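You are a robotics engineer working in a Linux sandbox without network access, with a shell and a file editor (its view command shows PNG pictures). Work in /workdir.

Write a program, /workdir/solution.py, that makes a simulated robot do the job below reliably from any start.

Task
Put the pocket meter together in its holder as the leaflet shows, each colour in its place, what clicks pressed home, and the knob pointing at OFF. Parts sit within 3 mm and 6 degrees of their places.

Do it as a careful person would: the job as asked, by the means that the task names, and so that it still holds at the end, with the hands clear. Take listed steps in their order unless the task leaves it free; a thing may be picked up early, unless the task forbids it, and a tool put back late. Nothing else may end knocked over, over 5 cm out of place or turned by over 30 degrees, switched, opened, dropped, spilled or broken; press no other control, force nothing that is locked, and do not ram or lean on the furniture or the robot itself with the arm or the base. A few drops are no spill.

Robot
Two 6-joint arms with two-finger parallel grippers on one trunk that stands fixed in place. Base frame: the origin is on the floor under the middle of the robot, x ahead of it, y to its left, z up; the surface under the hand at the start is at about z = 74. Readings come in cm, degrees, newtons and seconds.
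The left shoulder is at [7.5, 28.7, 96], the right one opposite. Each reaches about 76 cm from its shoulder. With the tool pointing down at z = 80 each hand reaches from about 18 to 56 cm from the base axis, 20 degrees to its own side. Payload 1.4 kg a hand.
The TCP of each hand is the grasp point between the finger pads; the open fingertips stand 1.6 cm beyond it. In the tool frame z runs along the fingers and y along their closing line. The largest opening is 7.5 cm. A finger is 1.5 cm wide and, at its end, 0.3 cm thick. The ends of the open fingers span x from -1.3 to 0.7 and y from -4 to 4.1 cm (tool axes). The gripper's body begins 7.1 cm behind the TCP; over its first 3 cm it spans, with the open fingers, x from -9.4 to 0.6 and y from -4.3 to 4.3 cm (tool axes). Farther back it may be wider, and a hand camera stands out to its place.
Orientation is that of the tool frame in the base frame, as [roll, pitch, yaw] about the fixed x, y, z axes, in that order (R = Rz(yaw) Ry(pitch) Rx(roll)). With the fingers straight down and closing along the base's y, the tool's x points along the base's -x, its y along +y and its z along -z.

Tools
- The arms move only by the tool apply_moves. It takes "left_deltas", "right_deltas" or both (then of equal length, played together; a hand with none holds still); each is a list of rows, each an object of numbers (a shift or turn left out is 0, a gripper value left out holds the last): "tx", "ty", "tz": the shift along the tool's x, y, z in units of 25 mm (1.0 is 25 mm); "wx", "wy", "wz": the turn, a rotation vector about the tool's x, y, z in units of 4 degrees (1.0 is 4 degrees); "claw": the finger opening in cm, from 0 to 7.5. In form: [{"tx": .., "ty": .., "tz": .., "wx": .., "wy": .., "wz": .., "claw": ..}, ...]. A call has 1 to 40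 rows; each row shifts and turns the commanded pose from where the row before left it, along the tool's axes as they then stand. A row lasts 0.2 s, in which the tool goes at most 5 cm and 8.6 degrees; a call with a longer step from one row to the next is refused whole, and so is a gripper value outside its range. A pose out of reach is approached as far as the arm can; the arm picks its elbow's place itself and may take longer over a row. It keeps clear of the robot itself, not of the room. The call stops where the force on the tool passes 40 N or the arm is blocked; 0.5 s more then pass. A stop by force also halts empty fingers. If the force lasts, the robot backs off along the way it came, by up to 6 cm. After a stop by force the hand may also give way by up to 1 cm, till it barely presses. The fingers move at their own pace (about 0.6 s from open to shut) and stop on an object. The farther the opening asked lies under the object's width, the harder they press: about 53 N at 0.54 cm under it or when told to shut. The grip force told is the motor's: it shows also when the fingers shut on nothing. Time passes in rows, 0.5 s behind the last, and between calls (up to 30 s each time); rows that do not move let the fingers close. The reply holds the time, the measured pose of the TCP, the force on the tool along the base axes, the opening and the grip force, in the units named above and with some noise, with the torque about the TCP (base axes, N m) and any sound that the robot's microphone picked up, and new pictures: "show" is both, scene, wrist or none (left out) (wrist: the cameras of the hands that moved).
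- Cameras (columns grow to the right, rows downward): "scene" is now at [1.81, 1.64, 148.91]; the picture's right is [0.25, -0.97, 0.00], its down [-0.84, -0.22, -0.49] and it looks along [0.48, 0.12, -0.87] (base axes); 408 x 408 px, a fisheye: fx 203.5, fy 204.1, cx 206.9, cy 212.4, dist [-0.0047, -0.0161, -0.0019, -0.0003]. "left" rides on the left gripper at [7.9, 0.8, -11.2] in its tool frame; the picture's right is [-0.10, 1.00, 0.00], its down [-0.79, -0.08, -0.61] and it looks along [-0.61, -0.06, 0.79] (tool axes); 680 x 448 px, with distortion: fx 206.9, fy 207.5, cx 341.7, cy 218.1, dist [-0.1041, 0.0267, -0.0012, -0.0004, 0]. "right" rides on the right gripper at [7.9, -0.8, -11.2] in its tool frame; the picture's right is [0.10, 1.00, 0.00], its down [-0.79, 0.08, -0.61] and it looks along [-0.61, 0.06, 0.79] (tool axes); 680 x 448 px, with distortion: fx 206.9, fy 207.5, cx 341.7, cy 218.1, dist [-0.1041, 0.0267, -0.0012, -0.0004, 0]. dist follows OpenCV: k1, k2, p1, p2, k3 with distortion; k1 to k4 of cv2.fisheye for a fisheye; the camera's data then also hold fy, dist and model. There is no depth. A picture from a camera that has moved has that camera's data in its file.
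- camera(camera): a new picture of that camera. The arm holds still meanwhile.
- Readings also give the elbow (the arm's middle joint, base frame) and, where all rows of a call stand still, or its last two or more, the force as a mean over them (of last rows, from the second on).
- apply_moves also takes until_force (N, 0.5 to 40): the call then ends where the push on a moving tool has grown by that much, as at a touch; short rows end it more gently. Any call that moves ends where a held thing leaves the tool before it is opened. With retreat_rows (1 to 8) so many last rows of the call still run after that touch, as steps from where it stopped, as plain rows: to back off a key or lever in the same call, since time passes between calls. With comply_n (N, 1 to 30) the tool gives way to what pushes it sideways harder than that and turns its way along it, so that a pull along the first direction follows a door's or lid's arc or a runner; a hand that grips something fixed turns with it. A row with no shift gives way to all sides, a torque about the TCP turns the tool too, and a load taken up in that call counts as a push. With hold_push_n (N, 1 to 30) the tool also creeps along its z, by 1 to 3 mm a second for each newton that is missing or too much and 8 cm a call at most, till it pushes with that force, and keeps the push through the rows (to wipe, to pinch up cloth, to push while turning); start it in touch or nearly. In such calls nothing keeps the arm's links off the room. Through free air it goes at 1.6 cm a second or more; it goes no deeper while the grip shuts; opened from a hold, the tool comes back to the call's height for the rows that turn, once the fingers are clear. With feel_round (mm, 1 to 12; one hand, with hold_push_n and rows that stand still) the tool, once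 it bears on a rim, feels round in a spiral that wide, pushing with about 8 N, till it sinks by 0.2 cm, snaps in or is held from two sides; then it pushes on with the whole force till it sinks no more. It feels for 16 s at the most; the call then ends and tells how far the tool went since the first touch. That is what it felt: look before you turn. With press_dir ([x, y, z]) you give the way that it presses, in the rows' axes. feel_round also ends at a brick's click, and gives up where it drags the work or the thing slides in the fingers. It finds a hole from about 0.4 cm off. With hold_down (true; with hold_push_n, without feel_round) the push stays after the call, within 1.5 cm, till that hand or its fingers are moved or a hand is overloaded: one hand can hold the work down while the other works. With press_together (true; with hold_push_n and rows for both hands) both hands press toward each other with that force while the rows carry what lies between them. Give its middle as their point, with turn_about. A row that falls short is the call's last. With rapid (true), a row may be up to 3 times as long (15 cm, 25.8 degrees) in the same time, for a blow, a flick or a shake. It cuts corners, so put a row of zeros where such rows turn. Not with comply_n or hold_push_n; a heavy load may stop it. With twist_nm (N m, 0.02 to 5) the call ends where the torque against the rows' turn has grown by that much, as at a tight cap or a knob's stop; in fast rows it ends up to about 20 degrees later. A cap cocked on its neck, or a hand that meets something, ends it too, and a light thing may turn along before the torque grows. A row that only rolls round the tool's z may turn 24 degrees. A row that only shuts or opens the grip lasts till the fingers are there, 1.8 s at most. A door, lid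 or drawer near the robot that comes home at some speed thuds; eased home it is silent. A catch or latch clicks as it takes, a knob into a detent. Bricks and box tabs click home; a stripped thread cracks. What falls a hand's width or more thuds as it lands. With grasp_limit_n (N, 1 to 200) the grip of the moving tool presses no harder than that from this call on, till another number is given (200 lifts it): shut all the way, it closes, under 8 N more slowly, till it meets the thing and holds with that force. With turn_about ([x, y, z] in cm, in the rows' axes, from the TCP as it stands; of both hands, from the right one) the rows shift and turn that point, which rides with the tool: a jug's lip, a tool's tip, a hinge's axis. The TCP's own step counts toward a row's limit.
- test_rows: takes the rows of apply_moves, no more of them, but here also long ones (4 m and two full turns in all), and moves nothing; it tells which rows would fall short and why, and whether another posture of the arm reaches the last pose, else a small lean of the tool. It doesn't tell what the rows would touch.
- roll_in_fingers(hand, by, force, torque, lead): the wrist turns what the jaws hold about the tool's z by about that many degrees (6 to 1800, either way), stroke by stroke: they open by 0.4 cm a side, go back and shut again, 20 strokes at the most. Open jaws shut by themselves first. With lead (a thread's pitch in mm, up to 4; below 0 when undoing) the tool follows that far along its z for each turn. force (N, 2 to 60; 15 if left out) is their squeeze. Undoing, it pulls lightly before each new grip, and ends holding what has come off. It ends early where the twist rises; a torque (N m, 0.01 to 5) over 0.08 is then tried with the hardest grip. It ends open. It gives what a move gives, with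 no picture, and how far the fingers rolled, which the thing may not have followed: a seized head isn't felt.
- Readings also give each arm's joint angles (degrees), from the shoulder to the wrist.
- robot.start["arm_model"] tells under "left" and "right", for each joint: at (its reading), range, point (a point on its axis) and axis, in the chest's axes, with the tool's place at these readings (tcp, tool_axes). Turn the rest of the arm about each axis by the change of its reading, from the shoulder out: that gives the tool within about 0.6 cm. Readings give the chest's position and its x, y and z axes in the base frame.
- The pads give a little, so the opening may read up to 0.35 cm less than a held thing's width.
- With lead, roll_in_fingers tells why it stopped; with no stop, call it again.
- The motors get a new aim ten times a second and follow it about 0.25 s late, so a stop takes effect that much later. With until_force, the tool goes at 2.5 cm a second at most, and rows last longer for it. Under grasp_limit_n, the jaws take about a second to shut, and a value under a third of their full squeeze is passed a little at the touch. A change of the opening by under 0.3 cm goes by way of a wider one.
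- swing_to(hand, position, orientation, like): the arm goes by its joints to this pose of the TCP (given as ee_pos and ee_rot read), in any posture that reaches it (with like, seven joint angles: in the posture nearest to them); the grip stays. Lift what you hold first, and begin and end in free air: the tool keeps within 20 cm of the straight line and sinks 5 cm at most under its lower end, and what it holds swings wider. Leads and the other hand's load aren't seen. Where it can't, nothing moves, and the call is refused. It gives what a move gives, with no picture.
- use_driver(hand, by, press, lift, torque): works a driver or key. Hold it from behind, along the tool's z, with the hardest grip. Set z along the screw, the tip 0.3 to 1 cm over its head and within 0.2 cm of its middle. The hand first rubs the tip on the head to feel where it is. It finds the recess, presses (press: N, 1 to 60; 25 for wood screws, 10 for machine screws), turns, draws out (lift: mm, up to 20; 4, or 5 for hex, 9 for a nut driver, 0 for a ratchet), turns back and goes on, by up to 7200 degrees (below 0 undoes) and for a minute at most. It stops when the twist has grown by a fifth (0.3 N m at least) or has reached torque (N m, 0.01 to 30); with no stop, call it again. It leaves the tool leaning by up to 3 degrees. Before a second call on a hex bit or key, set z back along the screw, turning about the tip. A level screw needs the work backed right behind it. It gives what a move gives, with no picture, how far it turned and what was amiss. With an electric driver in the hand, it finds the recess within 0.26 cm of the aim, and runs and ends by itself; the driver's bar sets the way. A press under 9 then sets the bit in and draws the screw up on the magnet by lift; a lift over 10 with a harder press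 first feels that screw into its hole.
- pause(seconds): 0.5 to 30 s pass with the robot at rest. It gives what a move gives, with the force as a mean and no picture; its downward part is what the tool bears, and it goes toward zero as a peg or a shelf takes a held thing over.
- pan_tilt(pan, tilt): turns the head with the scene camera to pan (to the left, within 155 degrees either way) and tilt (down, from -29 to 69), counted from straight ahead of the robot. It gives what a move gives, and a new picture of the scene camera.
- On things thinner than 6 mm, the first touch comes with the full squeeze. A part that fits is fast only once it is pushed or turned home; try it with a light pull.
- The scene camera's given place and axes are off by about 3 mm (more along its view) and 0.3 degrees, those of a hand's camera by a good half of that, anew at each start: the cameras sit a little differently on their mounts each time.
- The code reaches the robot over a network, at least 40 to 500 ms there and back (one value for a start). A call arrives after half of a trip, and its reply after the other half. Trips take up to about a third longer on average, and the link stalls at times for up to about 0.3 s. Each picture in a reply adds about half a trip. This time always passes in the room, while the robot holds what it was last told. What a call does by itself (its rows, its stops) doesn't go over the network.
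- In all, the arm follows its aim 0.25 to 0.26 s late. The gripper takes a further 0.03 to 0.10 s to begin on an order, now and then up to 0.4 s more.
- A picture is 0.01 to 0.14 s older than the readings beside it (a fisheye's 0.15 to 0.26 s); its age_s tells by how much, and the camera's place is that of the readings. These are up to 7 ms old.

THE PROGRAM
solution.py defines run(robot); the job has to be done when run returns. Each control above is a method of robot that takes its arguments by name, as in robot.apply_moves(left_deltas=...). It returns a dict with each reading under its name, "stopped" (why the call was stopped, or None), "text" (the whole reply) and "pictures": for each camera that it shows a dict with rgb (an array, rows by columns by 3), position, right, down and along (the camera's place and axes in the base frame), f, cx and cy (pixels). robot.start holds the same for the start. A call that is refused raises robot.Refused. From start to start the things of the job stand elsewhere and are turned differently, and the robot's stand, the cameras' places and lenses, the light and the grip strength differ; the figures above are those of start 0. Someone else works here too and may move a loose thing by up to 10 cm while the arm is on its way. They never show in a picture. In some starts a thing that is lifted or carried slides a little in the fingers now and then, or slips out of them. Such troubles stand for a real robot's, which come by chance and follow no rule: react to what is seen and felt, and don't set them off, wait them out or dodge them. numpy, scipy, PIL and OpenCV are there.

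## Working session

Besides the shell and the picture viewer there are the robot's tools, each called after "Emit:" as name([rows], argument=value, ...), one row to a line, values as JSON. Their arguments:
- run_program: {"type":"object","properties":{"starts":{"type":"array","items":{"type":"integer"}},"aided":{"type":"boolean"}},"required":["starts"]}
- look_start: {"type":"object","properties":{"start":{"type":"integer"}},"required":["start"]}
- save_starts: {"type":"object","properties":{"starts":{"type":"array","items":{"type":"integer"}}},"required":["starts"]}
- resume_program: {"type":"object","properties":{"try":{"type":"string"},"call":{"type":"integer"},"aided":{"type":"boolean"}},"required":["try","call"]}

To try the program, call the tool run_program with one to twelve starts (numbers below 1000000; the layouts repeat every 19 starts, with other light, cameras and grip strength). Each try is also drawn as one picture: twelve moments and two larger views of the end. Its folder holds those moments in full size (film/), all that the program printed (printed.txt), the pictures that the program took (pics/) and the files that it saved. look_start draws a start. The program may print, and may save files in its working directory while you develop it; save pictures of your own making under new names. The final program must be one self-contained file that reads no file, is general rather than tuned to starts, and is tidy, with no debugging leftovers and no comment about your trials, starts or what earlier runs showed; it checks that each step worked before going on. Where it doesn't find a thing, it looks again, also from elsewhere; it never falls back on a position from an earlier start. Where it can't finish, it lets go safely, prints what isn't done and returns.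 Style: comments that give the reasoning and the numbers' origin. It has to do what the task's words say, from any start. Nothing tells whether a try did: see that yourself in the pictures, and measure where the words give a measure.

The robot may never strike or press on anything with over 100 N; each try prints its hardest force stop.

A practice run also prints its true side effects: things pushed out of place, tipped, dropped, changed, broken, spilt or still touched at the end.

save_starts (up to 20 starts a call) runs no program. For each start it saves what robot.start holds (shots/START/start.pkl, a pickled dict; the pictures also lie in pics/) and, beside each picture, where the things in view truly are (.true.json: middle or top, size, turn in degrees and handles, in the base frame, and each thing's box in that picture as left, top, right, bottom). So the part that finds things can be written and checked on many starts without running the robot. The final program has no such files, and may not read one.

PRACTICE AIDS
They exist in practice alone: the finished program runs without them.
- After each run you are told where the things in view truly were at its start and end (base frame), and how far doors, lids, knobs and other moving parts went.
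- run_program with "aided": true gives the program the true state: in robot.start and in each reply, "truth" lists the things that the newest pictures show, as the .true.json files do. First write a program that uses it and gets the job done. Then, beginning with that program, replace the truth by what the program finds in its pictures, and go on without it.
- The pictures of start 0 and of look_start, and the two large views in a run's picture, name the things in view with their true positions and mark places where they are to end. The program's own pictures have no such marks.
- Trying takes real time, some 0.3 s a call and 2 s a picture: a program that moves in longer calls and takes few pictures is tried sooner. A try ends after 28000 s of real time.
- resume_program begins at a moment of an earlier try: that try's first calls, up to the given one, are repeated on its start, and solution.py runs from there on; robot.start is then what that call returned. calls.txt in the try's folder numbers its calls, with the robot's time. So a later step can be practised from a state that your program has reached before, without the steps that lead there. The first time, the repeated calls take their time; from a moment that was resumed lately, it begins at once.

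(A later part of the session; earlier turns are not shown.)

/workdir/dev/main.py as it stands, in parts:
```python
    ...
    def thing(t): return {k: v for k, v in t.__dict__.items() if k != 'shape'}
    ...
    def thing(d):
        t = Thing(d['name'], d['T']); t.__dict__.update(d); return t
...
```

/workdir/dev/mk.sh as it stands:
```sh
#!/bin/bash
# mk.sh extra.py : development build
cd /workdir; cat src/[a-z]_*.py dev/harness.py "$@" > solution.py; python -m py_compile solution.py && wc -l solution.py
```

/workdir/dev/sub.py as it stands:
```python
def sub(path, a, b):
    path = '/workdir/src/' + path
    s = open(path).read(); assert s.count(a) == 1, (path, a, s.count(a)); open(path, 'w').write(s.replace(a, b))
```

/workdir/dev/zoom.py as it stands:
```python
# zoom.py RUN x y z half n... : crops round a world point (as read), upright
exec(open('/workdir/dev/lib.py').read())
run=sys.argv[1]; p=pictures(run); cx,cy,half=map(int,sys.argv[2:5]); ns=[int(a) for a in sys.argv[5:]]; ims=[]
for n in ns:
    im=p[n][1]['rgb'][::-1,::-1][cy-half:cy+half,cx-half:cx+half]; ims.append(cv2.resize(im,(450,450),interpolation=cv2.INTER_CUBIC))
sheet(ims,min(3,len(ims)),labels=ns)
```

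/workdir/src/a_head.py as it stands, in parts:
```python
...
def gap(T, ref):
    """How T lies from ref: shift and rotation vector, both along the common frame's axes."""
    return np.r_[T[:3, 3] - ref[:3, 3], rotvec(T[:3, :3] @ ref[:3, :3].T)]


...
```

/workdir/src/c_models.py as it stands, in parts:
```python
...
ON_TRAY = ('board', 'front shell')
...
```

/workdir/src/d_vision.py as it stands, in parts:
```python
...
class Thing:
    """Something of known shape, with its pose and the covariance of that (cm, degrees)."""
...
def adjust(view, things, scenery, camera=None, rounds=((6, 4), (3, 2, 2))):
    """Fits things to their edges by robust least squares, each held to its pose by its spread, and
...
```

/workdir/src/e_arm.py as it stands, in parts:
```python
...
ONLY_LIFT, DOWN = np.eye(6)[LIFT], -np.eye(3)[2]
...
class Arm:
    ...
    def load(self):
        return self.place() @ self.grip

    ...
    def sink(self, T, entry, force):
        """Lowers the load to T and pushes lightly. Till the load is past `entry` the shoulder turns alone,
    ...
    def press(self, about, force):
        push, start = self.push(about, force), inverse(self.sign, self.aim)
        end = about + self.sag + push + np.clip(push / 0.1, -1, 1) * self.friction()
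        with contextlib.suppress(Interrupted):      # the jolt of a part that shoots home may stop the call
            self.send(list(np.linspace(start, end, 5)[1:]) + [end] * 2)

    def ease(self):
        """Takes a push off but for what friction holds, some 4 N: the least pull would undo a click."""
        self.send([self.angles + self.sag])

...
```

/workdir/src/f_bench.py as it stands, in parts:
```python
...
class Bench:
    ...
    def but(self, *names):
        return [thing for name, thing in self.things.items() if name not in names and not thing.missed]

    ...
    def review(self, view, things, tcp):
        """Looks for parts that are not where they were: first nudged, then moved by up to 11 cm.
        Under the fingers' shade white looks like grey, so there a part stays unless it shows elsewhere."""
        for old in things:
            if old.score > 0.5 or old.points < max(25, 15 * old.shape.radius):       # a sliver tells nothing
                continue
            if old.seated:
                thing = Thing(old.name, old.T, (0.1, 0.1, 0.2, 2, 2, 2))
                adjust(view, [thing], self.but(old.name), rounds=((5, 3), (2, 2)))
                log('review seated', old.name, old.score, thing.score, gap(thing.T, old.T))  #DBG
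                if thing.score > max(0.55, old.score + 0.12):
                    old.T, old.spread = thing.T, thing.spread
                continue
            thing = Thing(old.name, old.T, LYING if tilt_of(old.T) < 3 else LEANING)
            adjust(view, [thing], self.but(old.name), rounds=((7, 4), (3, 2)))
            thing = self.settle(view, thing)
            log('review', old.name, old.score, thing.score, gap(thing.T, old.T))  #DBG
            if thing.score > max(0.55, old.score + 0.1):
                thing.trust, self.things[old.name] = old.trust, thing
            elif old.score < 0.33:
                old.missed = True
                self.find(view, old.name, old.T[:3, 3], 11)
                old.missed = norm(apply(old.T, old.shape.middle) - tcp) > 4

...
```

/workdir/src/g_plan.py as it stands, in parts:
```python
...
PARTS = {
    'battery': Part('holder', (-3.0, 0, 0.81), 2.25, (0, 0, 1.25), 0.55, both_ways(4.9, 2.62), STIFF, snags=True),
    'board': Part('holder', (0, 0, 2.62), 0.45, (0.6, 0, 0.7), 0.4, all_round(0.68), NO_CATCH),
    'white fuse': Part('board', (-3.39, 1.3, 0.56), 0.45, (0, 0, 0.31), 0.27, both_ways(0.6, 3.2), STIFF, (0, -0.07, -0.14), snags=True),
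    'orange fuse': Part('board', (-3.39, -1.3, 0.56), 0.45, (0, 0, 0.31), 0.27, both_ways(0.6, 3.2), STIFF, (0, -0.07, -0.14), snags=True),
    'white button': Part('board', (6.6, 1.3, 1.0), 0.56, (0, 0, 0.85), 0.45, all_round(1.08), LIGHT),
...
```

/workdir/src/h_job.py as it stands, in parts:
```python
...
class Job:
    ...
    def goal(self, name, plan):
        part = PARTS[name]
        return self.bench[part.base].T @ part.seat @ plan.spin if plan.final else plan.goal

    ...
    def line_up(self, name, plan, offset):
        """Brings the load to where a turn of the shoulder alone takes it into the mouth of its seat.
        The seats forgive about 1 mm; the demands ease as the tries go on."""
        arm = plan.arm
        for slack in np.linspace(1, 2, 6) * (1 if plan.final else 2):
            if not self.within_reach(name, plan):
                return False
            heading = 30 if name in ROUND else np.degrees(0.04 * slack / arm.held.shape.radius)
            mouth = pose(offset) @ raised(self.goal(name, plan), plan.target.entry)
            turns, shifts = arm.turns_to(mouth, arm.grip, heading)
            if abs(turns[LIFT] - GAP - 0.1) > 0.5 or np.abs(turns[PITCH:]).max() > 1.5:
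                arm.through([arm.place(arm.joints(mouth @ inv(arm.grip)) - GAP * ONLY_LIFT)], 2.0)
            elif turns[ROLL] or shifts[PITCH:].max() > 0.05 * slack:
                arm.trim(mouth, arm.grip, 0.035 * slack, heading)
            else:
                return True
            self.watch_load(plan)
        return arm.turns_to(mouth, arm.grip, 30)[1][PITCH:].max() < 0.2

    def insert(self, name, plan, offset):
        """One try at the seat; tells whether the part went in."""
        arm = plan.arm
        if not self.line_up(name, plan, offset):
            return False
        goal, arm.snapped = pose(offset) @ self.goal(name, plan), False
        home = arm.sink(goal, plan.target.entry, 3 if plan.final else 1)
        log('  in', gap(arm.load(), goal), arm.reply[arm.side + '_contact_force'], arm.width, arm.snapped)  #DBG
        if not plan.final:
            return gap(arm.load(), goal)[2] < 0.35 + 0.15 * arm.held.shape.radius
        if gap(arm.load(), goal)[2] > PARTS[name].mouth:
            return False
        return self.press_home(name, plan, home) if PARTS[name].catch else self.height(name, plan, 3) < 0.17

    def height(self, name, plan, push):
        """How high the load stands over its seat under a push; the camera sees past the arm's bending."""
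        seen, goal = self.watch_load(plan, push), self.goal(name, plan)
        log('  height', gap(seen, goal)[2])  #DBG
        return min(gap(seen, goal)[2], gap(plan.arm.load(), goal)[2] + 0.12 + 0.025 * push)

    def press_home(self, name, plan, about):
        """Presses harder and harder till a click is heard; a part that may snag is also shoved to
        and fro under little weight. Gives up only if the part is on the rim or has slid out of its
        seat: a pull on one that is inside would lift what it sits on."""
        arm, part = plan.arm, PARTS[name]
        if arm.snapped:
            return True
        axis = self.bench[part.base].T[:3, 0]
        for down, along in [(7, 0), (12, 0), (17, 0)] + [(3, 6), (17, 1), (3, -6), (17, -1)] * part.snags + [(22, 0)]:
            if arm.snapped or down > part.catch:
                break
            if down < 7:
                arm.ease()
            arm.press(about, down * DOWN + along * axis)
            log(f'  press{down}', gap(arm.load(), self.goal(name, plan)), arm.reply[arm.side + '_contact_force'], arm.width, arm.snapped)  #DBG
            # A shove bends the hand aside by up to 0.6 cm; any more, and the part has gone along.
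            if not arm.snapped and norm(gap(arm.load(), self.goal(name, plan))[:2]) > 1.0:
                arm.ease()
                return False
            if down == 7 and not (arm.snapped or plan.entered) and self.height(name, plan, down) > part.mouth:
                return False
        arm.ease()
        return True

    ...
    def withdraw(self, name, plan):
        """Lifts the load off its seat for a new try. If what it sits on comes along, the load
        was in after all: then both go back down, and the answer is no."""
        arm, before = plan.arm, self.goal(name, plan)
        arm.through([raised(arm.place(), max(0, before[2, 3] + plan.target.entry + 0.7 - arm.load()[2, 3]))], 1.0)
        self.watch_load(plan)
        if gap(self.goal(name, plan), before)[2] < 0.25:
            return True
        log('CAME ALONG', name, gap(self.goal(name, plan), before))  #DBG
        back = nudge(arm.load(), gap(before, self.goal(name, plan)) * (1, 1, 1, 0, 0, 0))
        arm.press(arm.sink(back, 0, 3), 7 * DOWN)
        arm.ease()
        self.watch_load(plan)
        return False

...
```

Emit:
run_program(starts=[205,201,193,196,198,200])

```text
start 205: the program ran to its end; ended at 615 s after 313 calls; force stops 0; side effects: none; picture: runs/031_start205/film.png
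truly, at the start (base frame, cm): meter board middle [38.6, 24.6, 77.1], turned -107.0 degrees; display block middle [39.9, -10.4, 75.5], turned -154.0 degrees; switch rotor middle [49.0, -5.6, 75.5], turned -95.0 degrees; block battery middle [48.0, 4.6, 75.6], turned 41.0 degrees; white fuse middle [32.7, -2.4, 75.9], turned -81.0 degrees; orange fuse middle [32.0, 1.5, 75.9], turned -81.0 degrees; white button middle [35.2, -4.6, 75.5], turned 64.0 degrees; black button middle [50.5, -1.0, 75.5], turned 140.0 degrees; meter front shell middle [41.1, 32.9, 75.7], turned -107.0 degrees; range knob middle [40.2, -4.7, 75.9], turned 145.0 degrees; black socket collar middle [36.3, 0.0, 75.3], turned 20.0 degrees; red socket collar middle [44.8, -1.9, 75.3], turned -52.0 degrees; parts board middle [39.9, 28.9, 74.9], turned -107.0 degrees; meter back shell middle [48.5, 13.0, 75.8], turned -90.0 degrees; parts board middle [41.1, -3.1, 75.0], turned -81.0 degrees; folded grey t-shirt middle [46.9, -33.7, 76.9], turned -89.0 degrees
truly, at the end (base frame, cm): meter board middle [48.5, 12.9, 77.9], turned -90.0 degrees; display block middle [52.7, 12.9, 77.5], turned -90.0 degrees; white button middle [55.1, 14.2, 78.3], turned 97.0 degrees; black button middle [55.1, 11.6, 78.3], turned 156.0 degrees; meter front shell middle [48.5, 13.0, 77.7], turned -90.0 degrees; range knob middle [49.1, 13.0, 79.0], turned -90.0 degrees; black socket collar middle [41.9, 14.3, 79.1], turned 38.0 degrees; red socket collar middle [41.9, 11.7, 79.1], turned -34.0 degrees; remote control middle [34.5, -55.5, 74.8], turned -88.0 degrees; folded grey t-shirt middle [46.9, -33.7, 76.9], turned -89.0 degrees; parts board middle [39.9, 28.9, 74.9], turned -107.0 degrees; folded grey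 t-shirt middle [47.6, -33.4, 74.9], turned -91.0 degrees; mended tuner middle [50.3, -55.0, 74.9], turned -2.0 degrees
The meter is together, with the knob at OFF.

start 201: the program ran to its end; ended at 709 s after 321 calls; force stops 0; side effects: none; picture: runs/031_start201/film.png
truly, at the start (base frame, cm): meter board middle [50.1, 8.2, 77.1], turned -97.0 degrees; display block middle [50.9, -25.8, 76.0], turned 103.0 degrees; switch rotor middle [51.1, -13.4, 75.5], turned -97.0 degrees; block battery middle [57.3, -14.4, 75.6], turned -97.0 degrees; white fuse middle [40.6, -15.1, 75.9], turned -97.0 degrees; orange fuse middle [41.1, -11.1, 75.9], turned -97.0 degrees; white button middle [41.4, -23.8, 75.5], turned -150.0 degrees; black button middle [49.9, -19.9, 75.5], turned 103.0 degrees; meter front shell middle [51.1, 16.9, 75.7], turned -97.0 degrees; range knob middle [45.6, -17.4, 75.9], turned 120.0 degrees; black socket collar middle [38.5, -24.8, 75.3], turned 79.0 degrees; red socket collar middle [40.6, -20.1, 75.3], turned -163.0 degrees; parts board middle [48.5, -18.1, 75.0], turned -97.0 degrees; meter back shell middle [48.5, -2.0, 75.8], turned -90.0 degrees; folded grey t-shirt middle [46.9, -48.7, 76.9], turned -89.0 degrees; folded grey t-shirt middle [47.6, -48.4, 74.9], turned -91.0 degrees
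truly, at the end (base frame, cm): meter board middle [48.4, -2.0, 77.9], turned -90.0 degrees; display block middle [52.6, -2.0, 77.5], turned 90.0 degrees; white button middle [55.0, -0.7, 78.3], turned -133.0 degrees; black button middle [55.1, -3.3, 78.3], turned 120.0 degrees; meter front shell middle [48.5, -2.0, 77.7], turned -90.0 degrees; range knob middle [49.1, -2.0, 79.0], turned -90.0 degrees; black socket collar middle [41.9, -0.7, 79.1], turned 112.0 degrees; red socket collar middle [41.9, -3.3, 79.1], turned -164.0 degrees; folded grey t-shirt middle [46.9, -48.7, 76.9], turned -89.0 degrees; folded grey t-shirt middle [47.6, -48.4, 74.9], turned -91.0 degrees; remote control middle [34.5, -70.5, 74.8], turned -88.0 degrees; mended tuner middle [50.3, -70.0, 74.9], turned -2.0 degrees; green plug middle [60.7, 54.4, 74.6], turned 90.0 degrees
The meter is together, with the knob at OFF.

start 193: the program ran to its end; ended at 589 s after 303 calls; force stops 0; side effects: none; picture: runs/031_start193/film.png
truly, at the start (base frame, cm): meter board middle [41.2, 27.0, 77.1], turned -104.0 degrees; display block middle [51.7, -11.2, 75.5], turned 10.0 degrees; switch rotor middle [51.0, -6.8, 75.5], turned 7.0 degrees; block battery middle [43.1, -0.4, 75.6], turned 59.0 degrees; white fuse middle [33.9, -1.8, 75.9], turned -88.0 degrees; orange fuse middle [33.8, 2.2, 75.9], turned -88.0 degrees; white button middle [33.6, -10.4, 75.5], turned -88.0 degrees; black button middle [33.5, -6.2, 75.5], turned -88.0 degrees; meter front shell middle [43.3, 35.4, 75.7], turned -104.0 degrees; range knob middle [44.4, -9.0, 76.0], turned -88.0 degrees; black socket collar middle [36.8, -10.5, 75.3], turned -164.0 degrees; red socket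 collar middle [51.9, 3.5, 75.3], turned 53.0 degrees; parts board middle [42.2, -3.5, 75.0], turned -88.0 degrees; meter back shell middle [38.5, 13.0, 75.8], turned -90.0 degrees; folded grey t-shirt middle [36.9, -33.7, 76.9], turned -89.0 degrees; folded grey t-shirt middle [37.6, -33.4, 74.9], turned -91.0 degrees
truly, at the end (base frame, cm): meter board middle [38.4, 13.0, 77.9], turned -90.0 degrees; display block middle [42.7, 13.0, 77.5], turned 90.0 degrees; white button middle [45.1, 14.3, 78.3], turned -59.0 degrees; black button middle [45.0, 11.7, 78.3], turned -59.0 degrees; meter front shell middle [38.5, 13.0, 77.7], turned -90.0 degrees; range knob middle [39.1, 13.0, 79.0], turned -90.0 degrees; black socket collar middle [31.9, 14.3, 79.1], turned -135.0 degrees; red socket collar middle [31.9, 11.7, 79.1], turned 25.0 degrees; remote control middle [24.5, -55.5, 74.8], turned -88.0 degrees; folded grey t-shirt middle [36.9, -33.7, 76.9], turned -89.0 degrees; mended tuner middle [40.3, -55.0, 74.9], turned -2.0 degrees; folded grey t-shirt middle [37.6, -33.4, 74.9], turned -91.0 degrees; parts board middle [42.3, 31.4, 74.9], turned -104.0 degrees; battery pack middle [50.7, -58.0, 74.8], turned -94.0 degrees; meter back shell middle [38.5, 13.0, 75.8], turned -90.0 degrees
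The meter is together, with the knob at OFF.

start 196: the program ran to its end; ended at 735 s after 321 calls; force stops 0; side effects: none; picture: runs/031_start196/film.png
truly, at the start (base frame, cm): meter board middle [37.5, 27.3, 77.1], turned -102.0 degrees; display block middle [50.2, -7.5, 75.5], turned -82.0 degrees; switch rotor middle [37.7, -10.5, 75.5], turned 128.0 degrees; block battery middle [49.0, 1.7, 75.6], turned -82.0 degrees; white fuse middle [33.1, -3.2, 75.9], turned -82.0 degrees; orange fuse middle [32.6, 0.7, 75.9], turned -82.0 degrees; white button middle [42.3, -4.4, 75.5], turned -91.0 degrees; black button middle [45.5, -2.1, 75.5], turned -164.0 degrees; meter front shell middle [39.3, 35.8, 75.7], turned -102.0 degrees; range knob middle [44.2, -9.3, 76.0], turned -82.0 degrees; black socket collar middle [38.5, 3.5, 75.3], turned -33.0 degrees; red socket collar middle [38.1, -5.0, 75.3], turned -82.0 degrees; meter back shell middle [38.5, 13.0, 75.8], turned -90.0 degrees; folded grey t-shirt middle [36.9, -33.7, 76.9], turned -89.0 degrees; remote control middle [24.5, -55.5, 74.8], turned -88.0 degrees; folded grey t-shirt middle [37.6, -33.4, 74.9], turned -91.0 degrees
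truly, at the end (base frame, cm): meter board middle [38.5, 13.0, 77.9], turned -90.0 degrees; display block middle [42.7, 13.0, 77.5], turned -90.0 degrees; white button middle [45.1, 14.3, 78.3], turned -61.0 degrees; black button middle [45.1, 11.7, 78.3], turned -147.0 degrees; meter front shell middle [38.5, 13.0, 77.7], turned -90.0 degrees; range knob middle [39.1, 13.0, 79.0], turned -89.0 degrees; black socket collar middle [31.9, 14.3, 79.1], turned -23.0 degrees; red socket collar middle [31.9, 11.7, 79.1], turned -67.0 degrees; remote control middle [24.5, -55.5, 74.8], turned -88.0 degrees; folded grey t-shirt middle [36.9, -33.7, 76.9], turned -89.0 degrees; mended tuner middle [40.3, -55.0, 74.9], turned -2.0 degrees; folded grey t-shirt middle [37.6, -33.4, 74.9], turned -91.0 degrees; parts board middle [38.5, 31.7, 74.9], turned -102.0 degrees; battery pack middle [50.7, -58.0, 74.8], turned -94.0 degrees; meter back shell middle [38.5, 13.0, 75.8], turned -90.0 degrees
The meter is together, with the knob at OFF.

start 198: the program ran to its end; ended at 626 s after 321 calls; force stops 0; side effects: none; picture: runs/031_start198/film.png
truly, at the start (base frame, cm): meter board middle [47.8, 17.7, 77.1], turned -91.0 degrees; display block middle [50.7, -10.3, 75.5], turned -107.0 degrees; switch rotor middle [44.1, -3.8, 75.5], turned -86.0 degrees; block battery middle [50.3, -3.6, 75.6], turned -86.0 degrees; white fuse middle [34.1, -7.4, 75.9], turned -86.0 degrees; orange fuse middle [33.8, -3.4, 75.9], turned -86.0 degrees; white button middle [40.7, -9.0, 75.5], turned 39.0 degrees; black button middle [35.5, -9.9, 75.5], turned -175.0 degrees; meter front shell middle [47.9, 26.4, 75.7], turned -91.0 degrees; range knob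 middle [34.4, -14.9, 75.9], turned 80.0 degrees; black socket collar middle [39.2, -14.1, 75.3], turned -86.0 degrees; red socket collar middle [40.1, -5.1, 75.3], turned -113.0 degrees; parts board middle [42.4, -8.9, 75.0], turned -86.0 degrees; parts board middle [47.9, 22.2, 74.9], turned -91.0 degrees; meter back shell middle [53.5, 8.0, 75.8], turned -90.0 degrees; folded grey t-shirt middle [51.9, -38.7, 76.9], turned -89.0 degrees
truly, at the end (base frame, cm): meter board middle [53.5, 8.0, 77.9], turned -90.0 degrees; display block middle [57.7, 7.9, 77.5], turned -90.0 degrees; white button middle [60.1, 9.3, 78.3], turned 69.0 degrees; black button middle [60.1, 6.7, 78.3], turned -162.0 degrees; meter front shell middle [53.5, 8.0, 77.7], turned -90.0 degrees; range knob middle [54.1, 8.0, 79.0], turned -89.0 degrees; black socket collar middle [46.9, 9.3, 79.1], turned -71.0 degrees; red socket collar middle [46.9, 6.7, 79.1], turned -101.0 degrees; remote control middle [39.5, -60.5, 74.8], turned -88.0 degrees; folded grey t-shirt middle [51.9, -38.7, 76.9], turned -89.0 degrees; folded grey t-shirt middle [52.6, -38.4, 74.9], turned -91.0 degrees; mended tuner middle [55.4, -60.0, 74.9], turned -2.0 degrees; parts board middle [47.9, 22.2, 74.9], turned -91.0 degrees
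The meter is together, with the knob at OFF.

start 200: the program ran to its end; ended at 666 s after 328 calls; force stops 0; side effects: none; picture: runs/031_start200/film.png
truly, at the start (base frame, cm): meter board middle [50.6, 16.6, 77.1], turned -75.0 degrees; display block middle [60.1, -15.7, 75.5], turned 10.0 degrees; switch rotor middle [52.6, -11.2, 75.5], turned -88.0 degrees; block battery middle [59.8, -9.7, 75.6], turned -43.0 degrees; white fuse middle [42.3, -12.7, 75.9], turned -88.0 degrees; orange fuse middle [42.1, -8.7, 75.9], turned -88.0 degrees; black button middle [43.4, -20.6, 75.5], turned 33.0 degrees; meter front shell middle [48.3, 25.0, 75.7], turned -75.0 degrees; range knob middle [52.3, -16.1, 75.9], turned -11.0 degrees; black socket collar middle [47.0, -6.9, 75.3], turned -67.0 degrees; red socket collar middle [61.0, -20.3, 75.3], turned 139.0 degrees; parts board middle [50.5, -14.4, 75.0], turned -88.0 degrees; meter back shell middle [48.5, 3.0, 75.8], turned -90.0 degrees; parts board middle [49.4, 20.9, 74.9], turned -75.0 degrees; folded grey t-shirt middle [46.9, -43.7, 76.9], turned -89.0 degrees; folded grey t-shirt middle [47.6, -43.4, 74.9], turned -91.0 degrees
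truly, at the end (base frame, cm): meter board middle [48.5, 3.0, 77.9], turned -90.0 degrees; display block middle [52.7, 3.0, 77.5], turned 90.0 degrees; switch rotor middle [49.1, 3.0, 77.5], turned -73.0 degrees; white button middle [55.1, 4.3, 78.3], turned 9.0 degrees; black button middle [55.1, 1.7, 78.3], turned 48.0 degrees; meter front shell middle [48.5, 3.0, 77.7], turned -90.0 degrees; range knob middle [49.1, 3.0, 79.0], turned -90.0 degrees; black socket collar middle [41.9, 4.3, 79.1], turned -53.0 degrees; red socket collar middle [41.9, 1.7, 79.1], turned 169.0 degrees; folded grey t-shirt middle [46.9, -43.7, 76.9], turned -89.0 degrees; remote control middle [34.5, -65.5, 74.8], turned -88.0 degrees; folded grey t-shirt middle [47.6, -43.4, 74.9], turned -91.0 degrees; mended tuner middle [50.4, -65.0, 74.9], turned -2.0 degrees; parts board middle [49.4, 20.9, 74.9], turned -75.0 degrees
The meter is together, with the knob at OFF.
```

```bash
cd /workdir; cp -r src old/src031; python dev/odd.py 031 | cut -c1-230
```

```text
== 193
   display@183 l36 SLID201:.38>.76[-.28 -.01 -.06 -.37 .59 -.2] in(-1.2) h0.6
== 196
   rotor@154 l16 find158:rotor merit .97 score .88 228 [34.67 -5.1 74.82]
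== 198
== 200
   white button@136 r36 find140:white button merit .32 score .92 76 [47.77 -15.29 74.79]
   white button@140 r36 SLID151:.46>.89[-.06 0. -.09 -.02 -.16 -.02] in(-2.7)*
== 201
   battery@20 r30 find24:battery merit .35 score .61 253 [56.5 -14.48 74.79] find24:display merit .22 score .08 83 [50.54 -23.78 75.56]
   white button@115 r30 find119:white button nothing in(3.8) in(-2.2)*
   rotor@167 r16 in(-1.3) h-0.2 find188:display merit .34 score .61 196 [51.18 -24.72 75.33]
== 205
   white fuse@68 l8 in(3.7) in(3.9) in(3.9) <CAME ALONG white fuse [.03 .06 .38 3.56 -.41 -.24]>
   white fuse@115 l16 p7(-0.9)*
   white button@151 l16 SLID164:.19>.53[-.03 0. -.11 -0. .02 .03] in(-1.4)*
```

```bash
cd /workdir && awk '/SNAP white_fuse/,/SNAP orange_fuse/' runs/031_start205/log.txt | grep -v -E 'follow|trim ' | tr -s ' ' | sed 's/0\././g; s/ cpu[0-9]*//' | cut -c1-150 | sed -n 7,70p; python dev/zoom.py 031_start205 340 262 45 78 80 82 84 86 88 90 92 94 96 98 100 102 104 106 108 110 112 115 2>&1 | tail -1
```

```text
[74 174s] shut .49 .6 57.6
[75 174s] look left doubt 1.25 score .85 off [ .02 .04 -.01 .01 .04 .08] {}
[75 174s] grip slip [ .11 . -.02 -. .08 . ] fit [ .01 .01 . .06 -.27 .19] dz [ .01 .01 -.01 -.04 -.24 -.11]
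[78 180s] look left doubt 3.84 score .78 off [-.02 .01 .01 .02 -.14 .04] {}
[78 180s] load .62 [ .01 -. . -.02 -.04 -.11] .61 [-. .01 .03 -.19 .05 -1.58] 
[80 183s] look left doubt 1.71 score .77 off [ . -.03 .02 -.08 -.01 -.01] {}
[80 183s] load .67 [ . -. . -. -.03 . ] .68 [-. -. .02 -.01 .05 .04] 
[90 198s] look left doubt 1.13 score .77 off [-.01 .01 -.01 .03 .03 . ] {}
[90 198s] load .66 [ . -. . -.01 -.01 -.05] .67 [-. -. .01 -.04 -.01 -.23] 
[91 201s] in [ .07 . .37 .03 -.08 -.22] [-4.1, 1.6, 5.6] .5 False
[93 203s] look left doubt 1.14 score .63 off [ .02 . .02 .01 -.02 .01] {'board': (.22, 312)}
[93 203s] review seated board .22 .52 [-.03 .11 .42 3.01 -.17 -. ]
[93 203s] load .37 [ . -. -. -.01 -.02 -.06] .4 [ . -. -.01 -.1 -.16 -.66] 
[99 212s] look left doubt 1.13 score .78 off [-. -. -.02 -. .05 -. ] {}
[99 212s] load .65 [-. . . .02 . .11] .65 [-. -. -. .05 -.06 .35] 
[100 216s] in [ .05 . .39 .13 .32 -.15] [-4.9, 2.5, 6.0] .5 False
[102 218s] look left doubt 1.14 score .77 off [. .02 . .04 .01 . ] {}
[102 218s] load .64 [ . -. . .01 -.01 .05] .65 [-. -. .01 .01 -.06 .17] 
[105 222s] look left doubt 1.12 score .77 off [ .01 -.03 .03 -.1 -.03 -. ] {}
[105 222s] load .64 [-. -. -. -.04 .01 -.21] .67 [-. .01 -. -.13 .03 -1.06] 
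[106 226s] in [ .04 -.05 .39 .11 .85 .03] [-2.8, 1.5, 5.5] .52 False
[108 228s] look left doubt 1.18 score .65 off [-.01 .03 -.03 .1 .01 .02] {'board': (.24, 304)}
[108 228s] review seated board .24 .56 [ .03 .06 .33 3.55 -.41 -.12]
[108 228s] load .36 [ . . . . -.03 .01] .37 [ . . .01 -.04 -.25 -.47] 
[108 228s] CAME ALONG white fuse [ .03 .06 .38 3.56 -.41 -.24]
[112 234s] look left doubt 1.14 score .67 off [ .01 -.02 .05 -.11 -.01 -.02] {'board': (.31, 322)}
[112 234s] review seated board .31 .49 [-.01 -.06 -.29 -2.86 1.22 -.14]
[112 234s] load .42 [ . . . .01 -.01 .05] .41 [ . -. -. .04 -.14 .39] 
[115 239s] look left doubt 1.72 score .66 off [-. .03 -.04 .08 -.01 .02] {'board': (.4, 424)}
[115 239s] review seated board .4 .63 [-.01 -.04 -.27 -2.81 .85 -.11]
[115 239s] SEAT white fuse False .74 100 [ .07 -.01 .05 . .01 .07] .72 [-.03 .01 .27 3.07 .23 -.74]
[115 239s] PLAN white fuse True ('left', np.float64(.6), 'yaw', 359, 359, 'lean', 16, 1.0, 0, array([46. , 14.3, 77.6]))
[117 243s] look left doubt 3.25 score .76 off [-.05 -.01 -.02 -.04 -.04 -.08] {}
[119 246s] look left doubt 1.46 score .73 off [-.02 -.02 .02 -.06 .07 -.01] {'display': (.14, 10), 'board': (.53, 363), 'white fuse': (.47, 112)}
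[119 246s] review white fuse .47 .53 [-.05 -.01 -. -. .02 -.63]
[120 249s] down [ .1 -.18 .01 -.21 -.24 -.16]
[121 251s] trimmed [ .1 -.05 .04 .23 -.22 -.06]
[122 252s] shut .5 .6 25.1
[123 252s] look left doubt 1.23 score .73 off [ .01 .03 -.01 .07 -.03 . ] {'board': (.5, 319)}
[123 252s] grip slip [ .11 . .01 . .23 -. ] fit [ .02 -.01 -. -.03 -.14 -.03] dz [-.01 -.01 -.01 .33 -.17 -.01]
[124 255s] EXTRA {'heard': 'snap'}
[124 255s] press7 [-.17 .01 -.09 3.57 -.5 -.25] [-1.5, .1, 1.0] .5 True
[128 260s] look left doubt 1.68 score .75 off [-.02 -.01 -.03 -.06 .03 -.02] {}
[128 260s] SEAT white fuse True .72 100 [-. . -. -. .02 .39] .69 [ .01 -. -.04 .18 .72 .99]
[128 260s] SNAP orange_fuse call 128
KeyError: 82
```

```bash
cd /workdir && export OMP_NUM_THREADS=1 OPENBLAS_NUM_THREADS=1; grep -h -A45 'SNAP .*fuse' runs/03[01]*/log.txt | grep -E '\] +in ' | tr -s ' ' | sed 's/0\././g; s/ cpu[0-9]*//' | cut -c1-110 | head -24; python dev/zoom.py 031_start205 340 262 50 75 78 90 93 99 105 108 115 123
```

```text
[84 182s] in [ .01 -.01 .43 .1 -.23 -.39] [-3.5, 1.5, 6.5] .52 False
[161 312s] in [-.02 . .18 .31 .32 -.03] [-3.6, 1.2, 5.2] .5 False
[117 270s] in [-.05 . .17 .29 .07 -.14] [-1.6, 1.1, 4.6] .53 False
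[148 349s] in [ .05 .01 .3 -.06 .22 -.05] [-.7, .5, 4.0] .53 False
[73 186s] in [-.08 -.03 .24 .21 .47 -.1 ] [-2.5, 1.4, 5.1] .55 False
[94 228s] in [-.09 .06 .13 .06 .6 .21] [-1.4, 2.4, 5.6] .53 False
[89 187s] in [-.09 .05 -.01 .5 .27 -.07] [-3.0, 1.1, 4.8] .56 False
[116 241s] in [-.07 -.03 .17 -.23 .07 .07] [-2.5, -1.2, 4.6] .49 False
[81 234s] in [ .06 -.02 -.02 -.12 -.02 .03] [-3.9, -3.6, 2.7] 3.11 False
[120 360s] in [-.01 -.06 -.04 .04 -.07 .13] [-1.9, -1.6, 4.5] 3.12 False
[83 182s] in [-.12 .06 .11 .39 .36 -.36] [-3.5, 1.9, 6.6] .49 False
[107 222s] in [-.03 .02 .1 .21 .15 . ] [-3.0, 2.2, 6.3] .52 False
[83 208s] in [-.04 .06 .16 .24 .7 .06] [-2.1, 1.1, 6.2] .51 False
[107 257s] in [-.11 .03 .12 .09 .44 .38] [-1.6, 1.3, 5.8] .52 False
[76 168s] in [-.04 .04 .11 .17 .48 .21] [-3.2, 3.0, 4.5] .52 False
[98 207s] in [ .02 -.01 .12 .44 -.01 .12] [-4.1, 2.0, 5.3] .5 False
[99 223s] in [-.04 .09 .06 -.09 .1 .19] [-3.2, -3.6, 4.5] .49 False
[90 232s] in [ .04 -.01 .17 .14 .11 .26] [-2.9, -3.6, 5.5] .53 False
[110 271s] in [ .06 -.02 .17 -.08 .15 .1 ] [-3.4, -1.8, 5.6] .54 False
[91 201s] in [ .07 . .37 .03 -.08 -.22] [-4.1, 1.6, 5.6] .5 False
[143 290s] in [ .01 .06 .35 .23 .11 -.29] [-2.8, .8, 6.2] .54 False
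```

View /tmp/a.png

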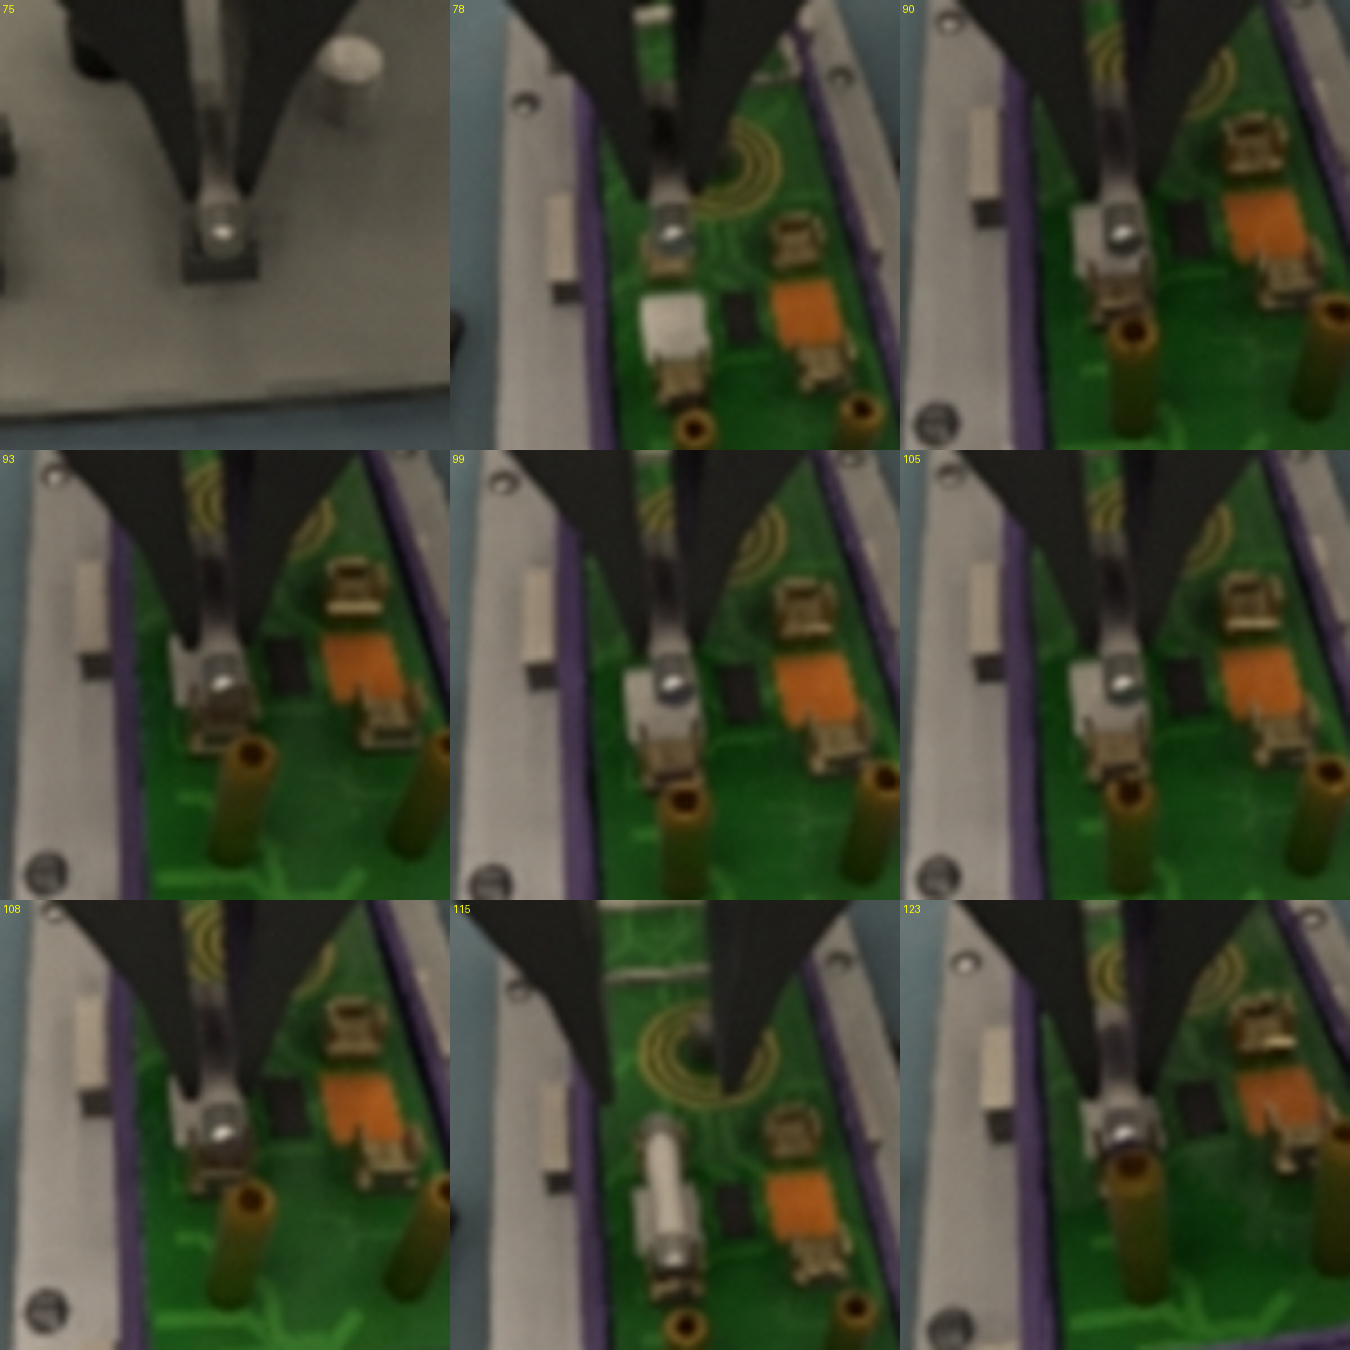

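```bash
cd /workdir && python - <<'E'
exec(open('dev/sub.py').read())
sub('h_job.py','''        arm = plan.arm
        if not self.line_up(name, plan, offset):
''','''        arm, part = plan.arm, PARTS[name]
        if not self.line_up(name, plan, offset):
''')
sub('h_job.py','''        if gap(arm.load(), goal)[2] > PARTS[name].mouth:
            return False
        return self.press_home(name, plan, home) if PARTS[name].catch else self.height(name, plan, 3) < 0.17
''','''        # Spring clips bear this light push nearly as high up as the rim does; a firmer one will tell.
        if gap(arm.load(), goal)[2] > part.mouth + 0.15 * part.snags:
            return False
        return self.press_home(name, plan, home) if part.catch else self.height(name, plan, 3) < 0.17
''')
sub('h_job.py','''        arm, before = plan.arm, self.goal(name, plan)
''','''        arm, base, before = plan.arm, PARTS[name].base, self.goal(name, plan)
        lay = self.bench[base].T
''')
sub('h_job.py','''        arm.press(arm.sink(back, 0, 3), 7 * DOWN)
        arm.ease()
''','''        arm.press(arm.sink(back, 0, 3), 7 * DOWN)
        arm.ease()
        self.bench[base].T = lay
''')
sub('f_bench.py','''                thing = Thing(old.name, old.T, (0.1, 0.1, 0.2, 2, 2, 2))
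                adjust(view, [thing], self.but(old.name), rounds=((5, 3), (2, 2)))
''','''                thing = Thing(old.name, old.T, (0.1, 0.1, 0.2, 2, 2, 2))
                adjust(view, [thing], self.but(old.name), rounds=((7, 5),) * (old.name in ON_TRAY) + ((5, 3), (2, 2)))
''')
E
export OMP_NUM_THREADS=1 OPENBLAS_NUM_THREADS=1; UPTO=95 timeout 550 python dev/replay.py 031_start205 'review seated|CAME' 0; grep -h 'review seated' runs/03*/log.txt | awk '{print $6,$7}' | sed 's/ [0-9.]*$//' | sort | uniq -c
```

```text
55 review seated battery .49 .5 [ .007 -.015 .01 .733 .039 -.029]
93 review seated board .23 .51 [-.037 .108 .405 2.542 -.206 -.03 ]
AssertionError((95, 'apply_moves', 'camera'))
031_start205 31
      5 battery
      2 black button
     12 board
      2 orange fuse
     31 white button
    134 white fuse
```

```bash
cd /workdir && python - <<'E'
exec(open('dev/sub.py').read())
sub('f_bench.py','''                adjust(view, [thing], self.but(old.name), rounds=((7, 5),) * (old.name in ON_TRAY) + ((5, 3), (2, 2)))
''','''                adjust(view, [thing], self.but(old.name), rounds=((5, 3), (2, 2)))
''')
sub('f_bench.py','''if thing.score > max(0.55, old.score + 0.12):''','''if thing.score > max(0.5, old.score + 0.15):''')
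E
bash dev/mk.sh dev/main.py
```

```text
1886 solution.py
```

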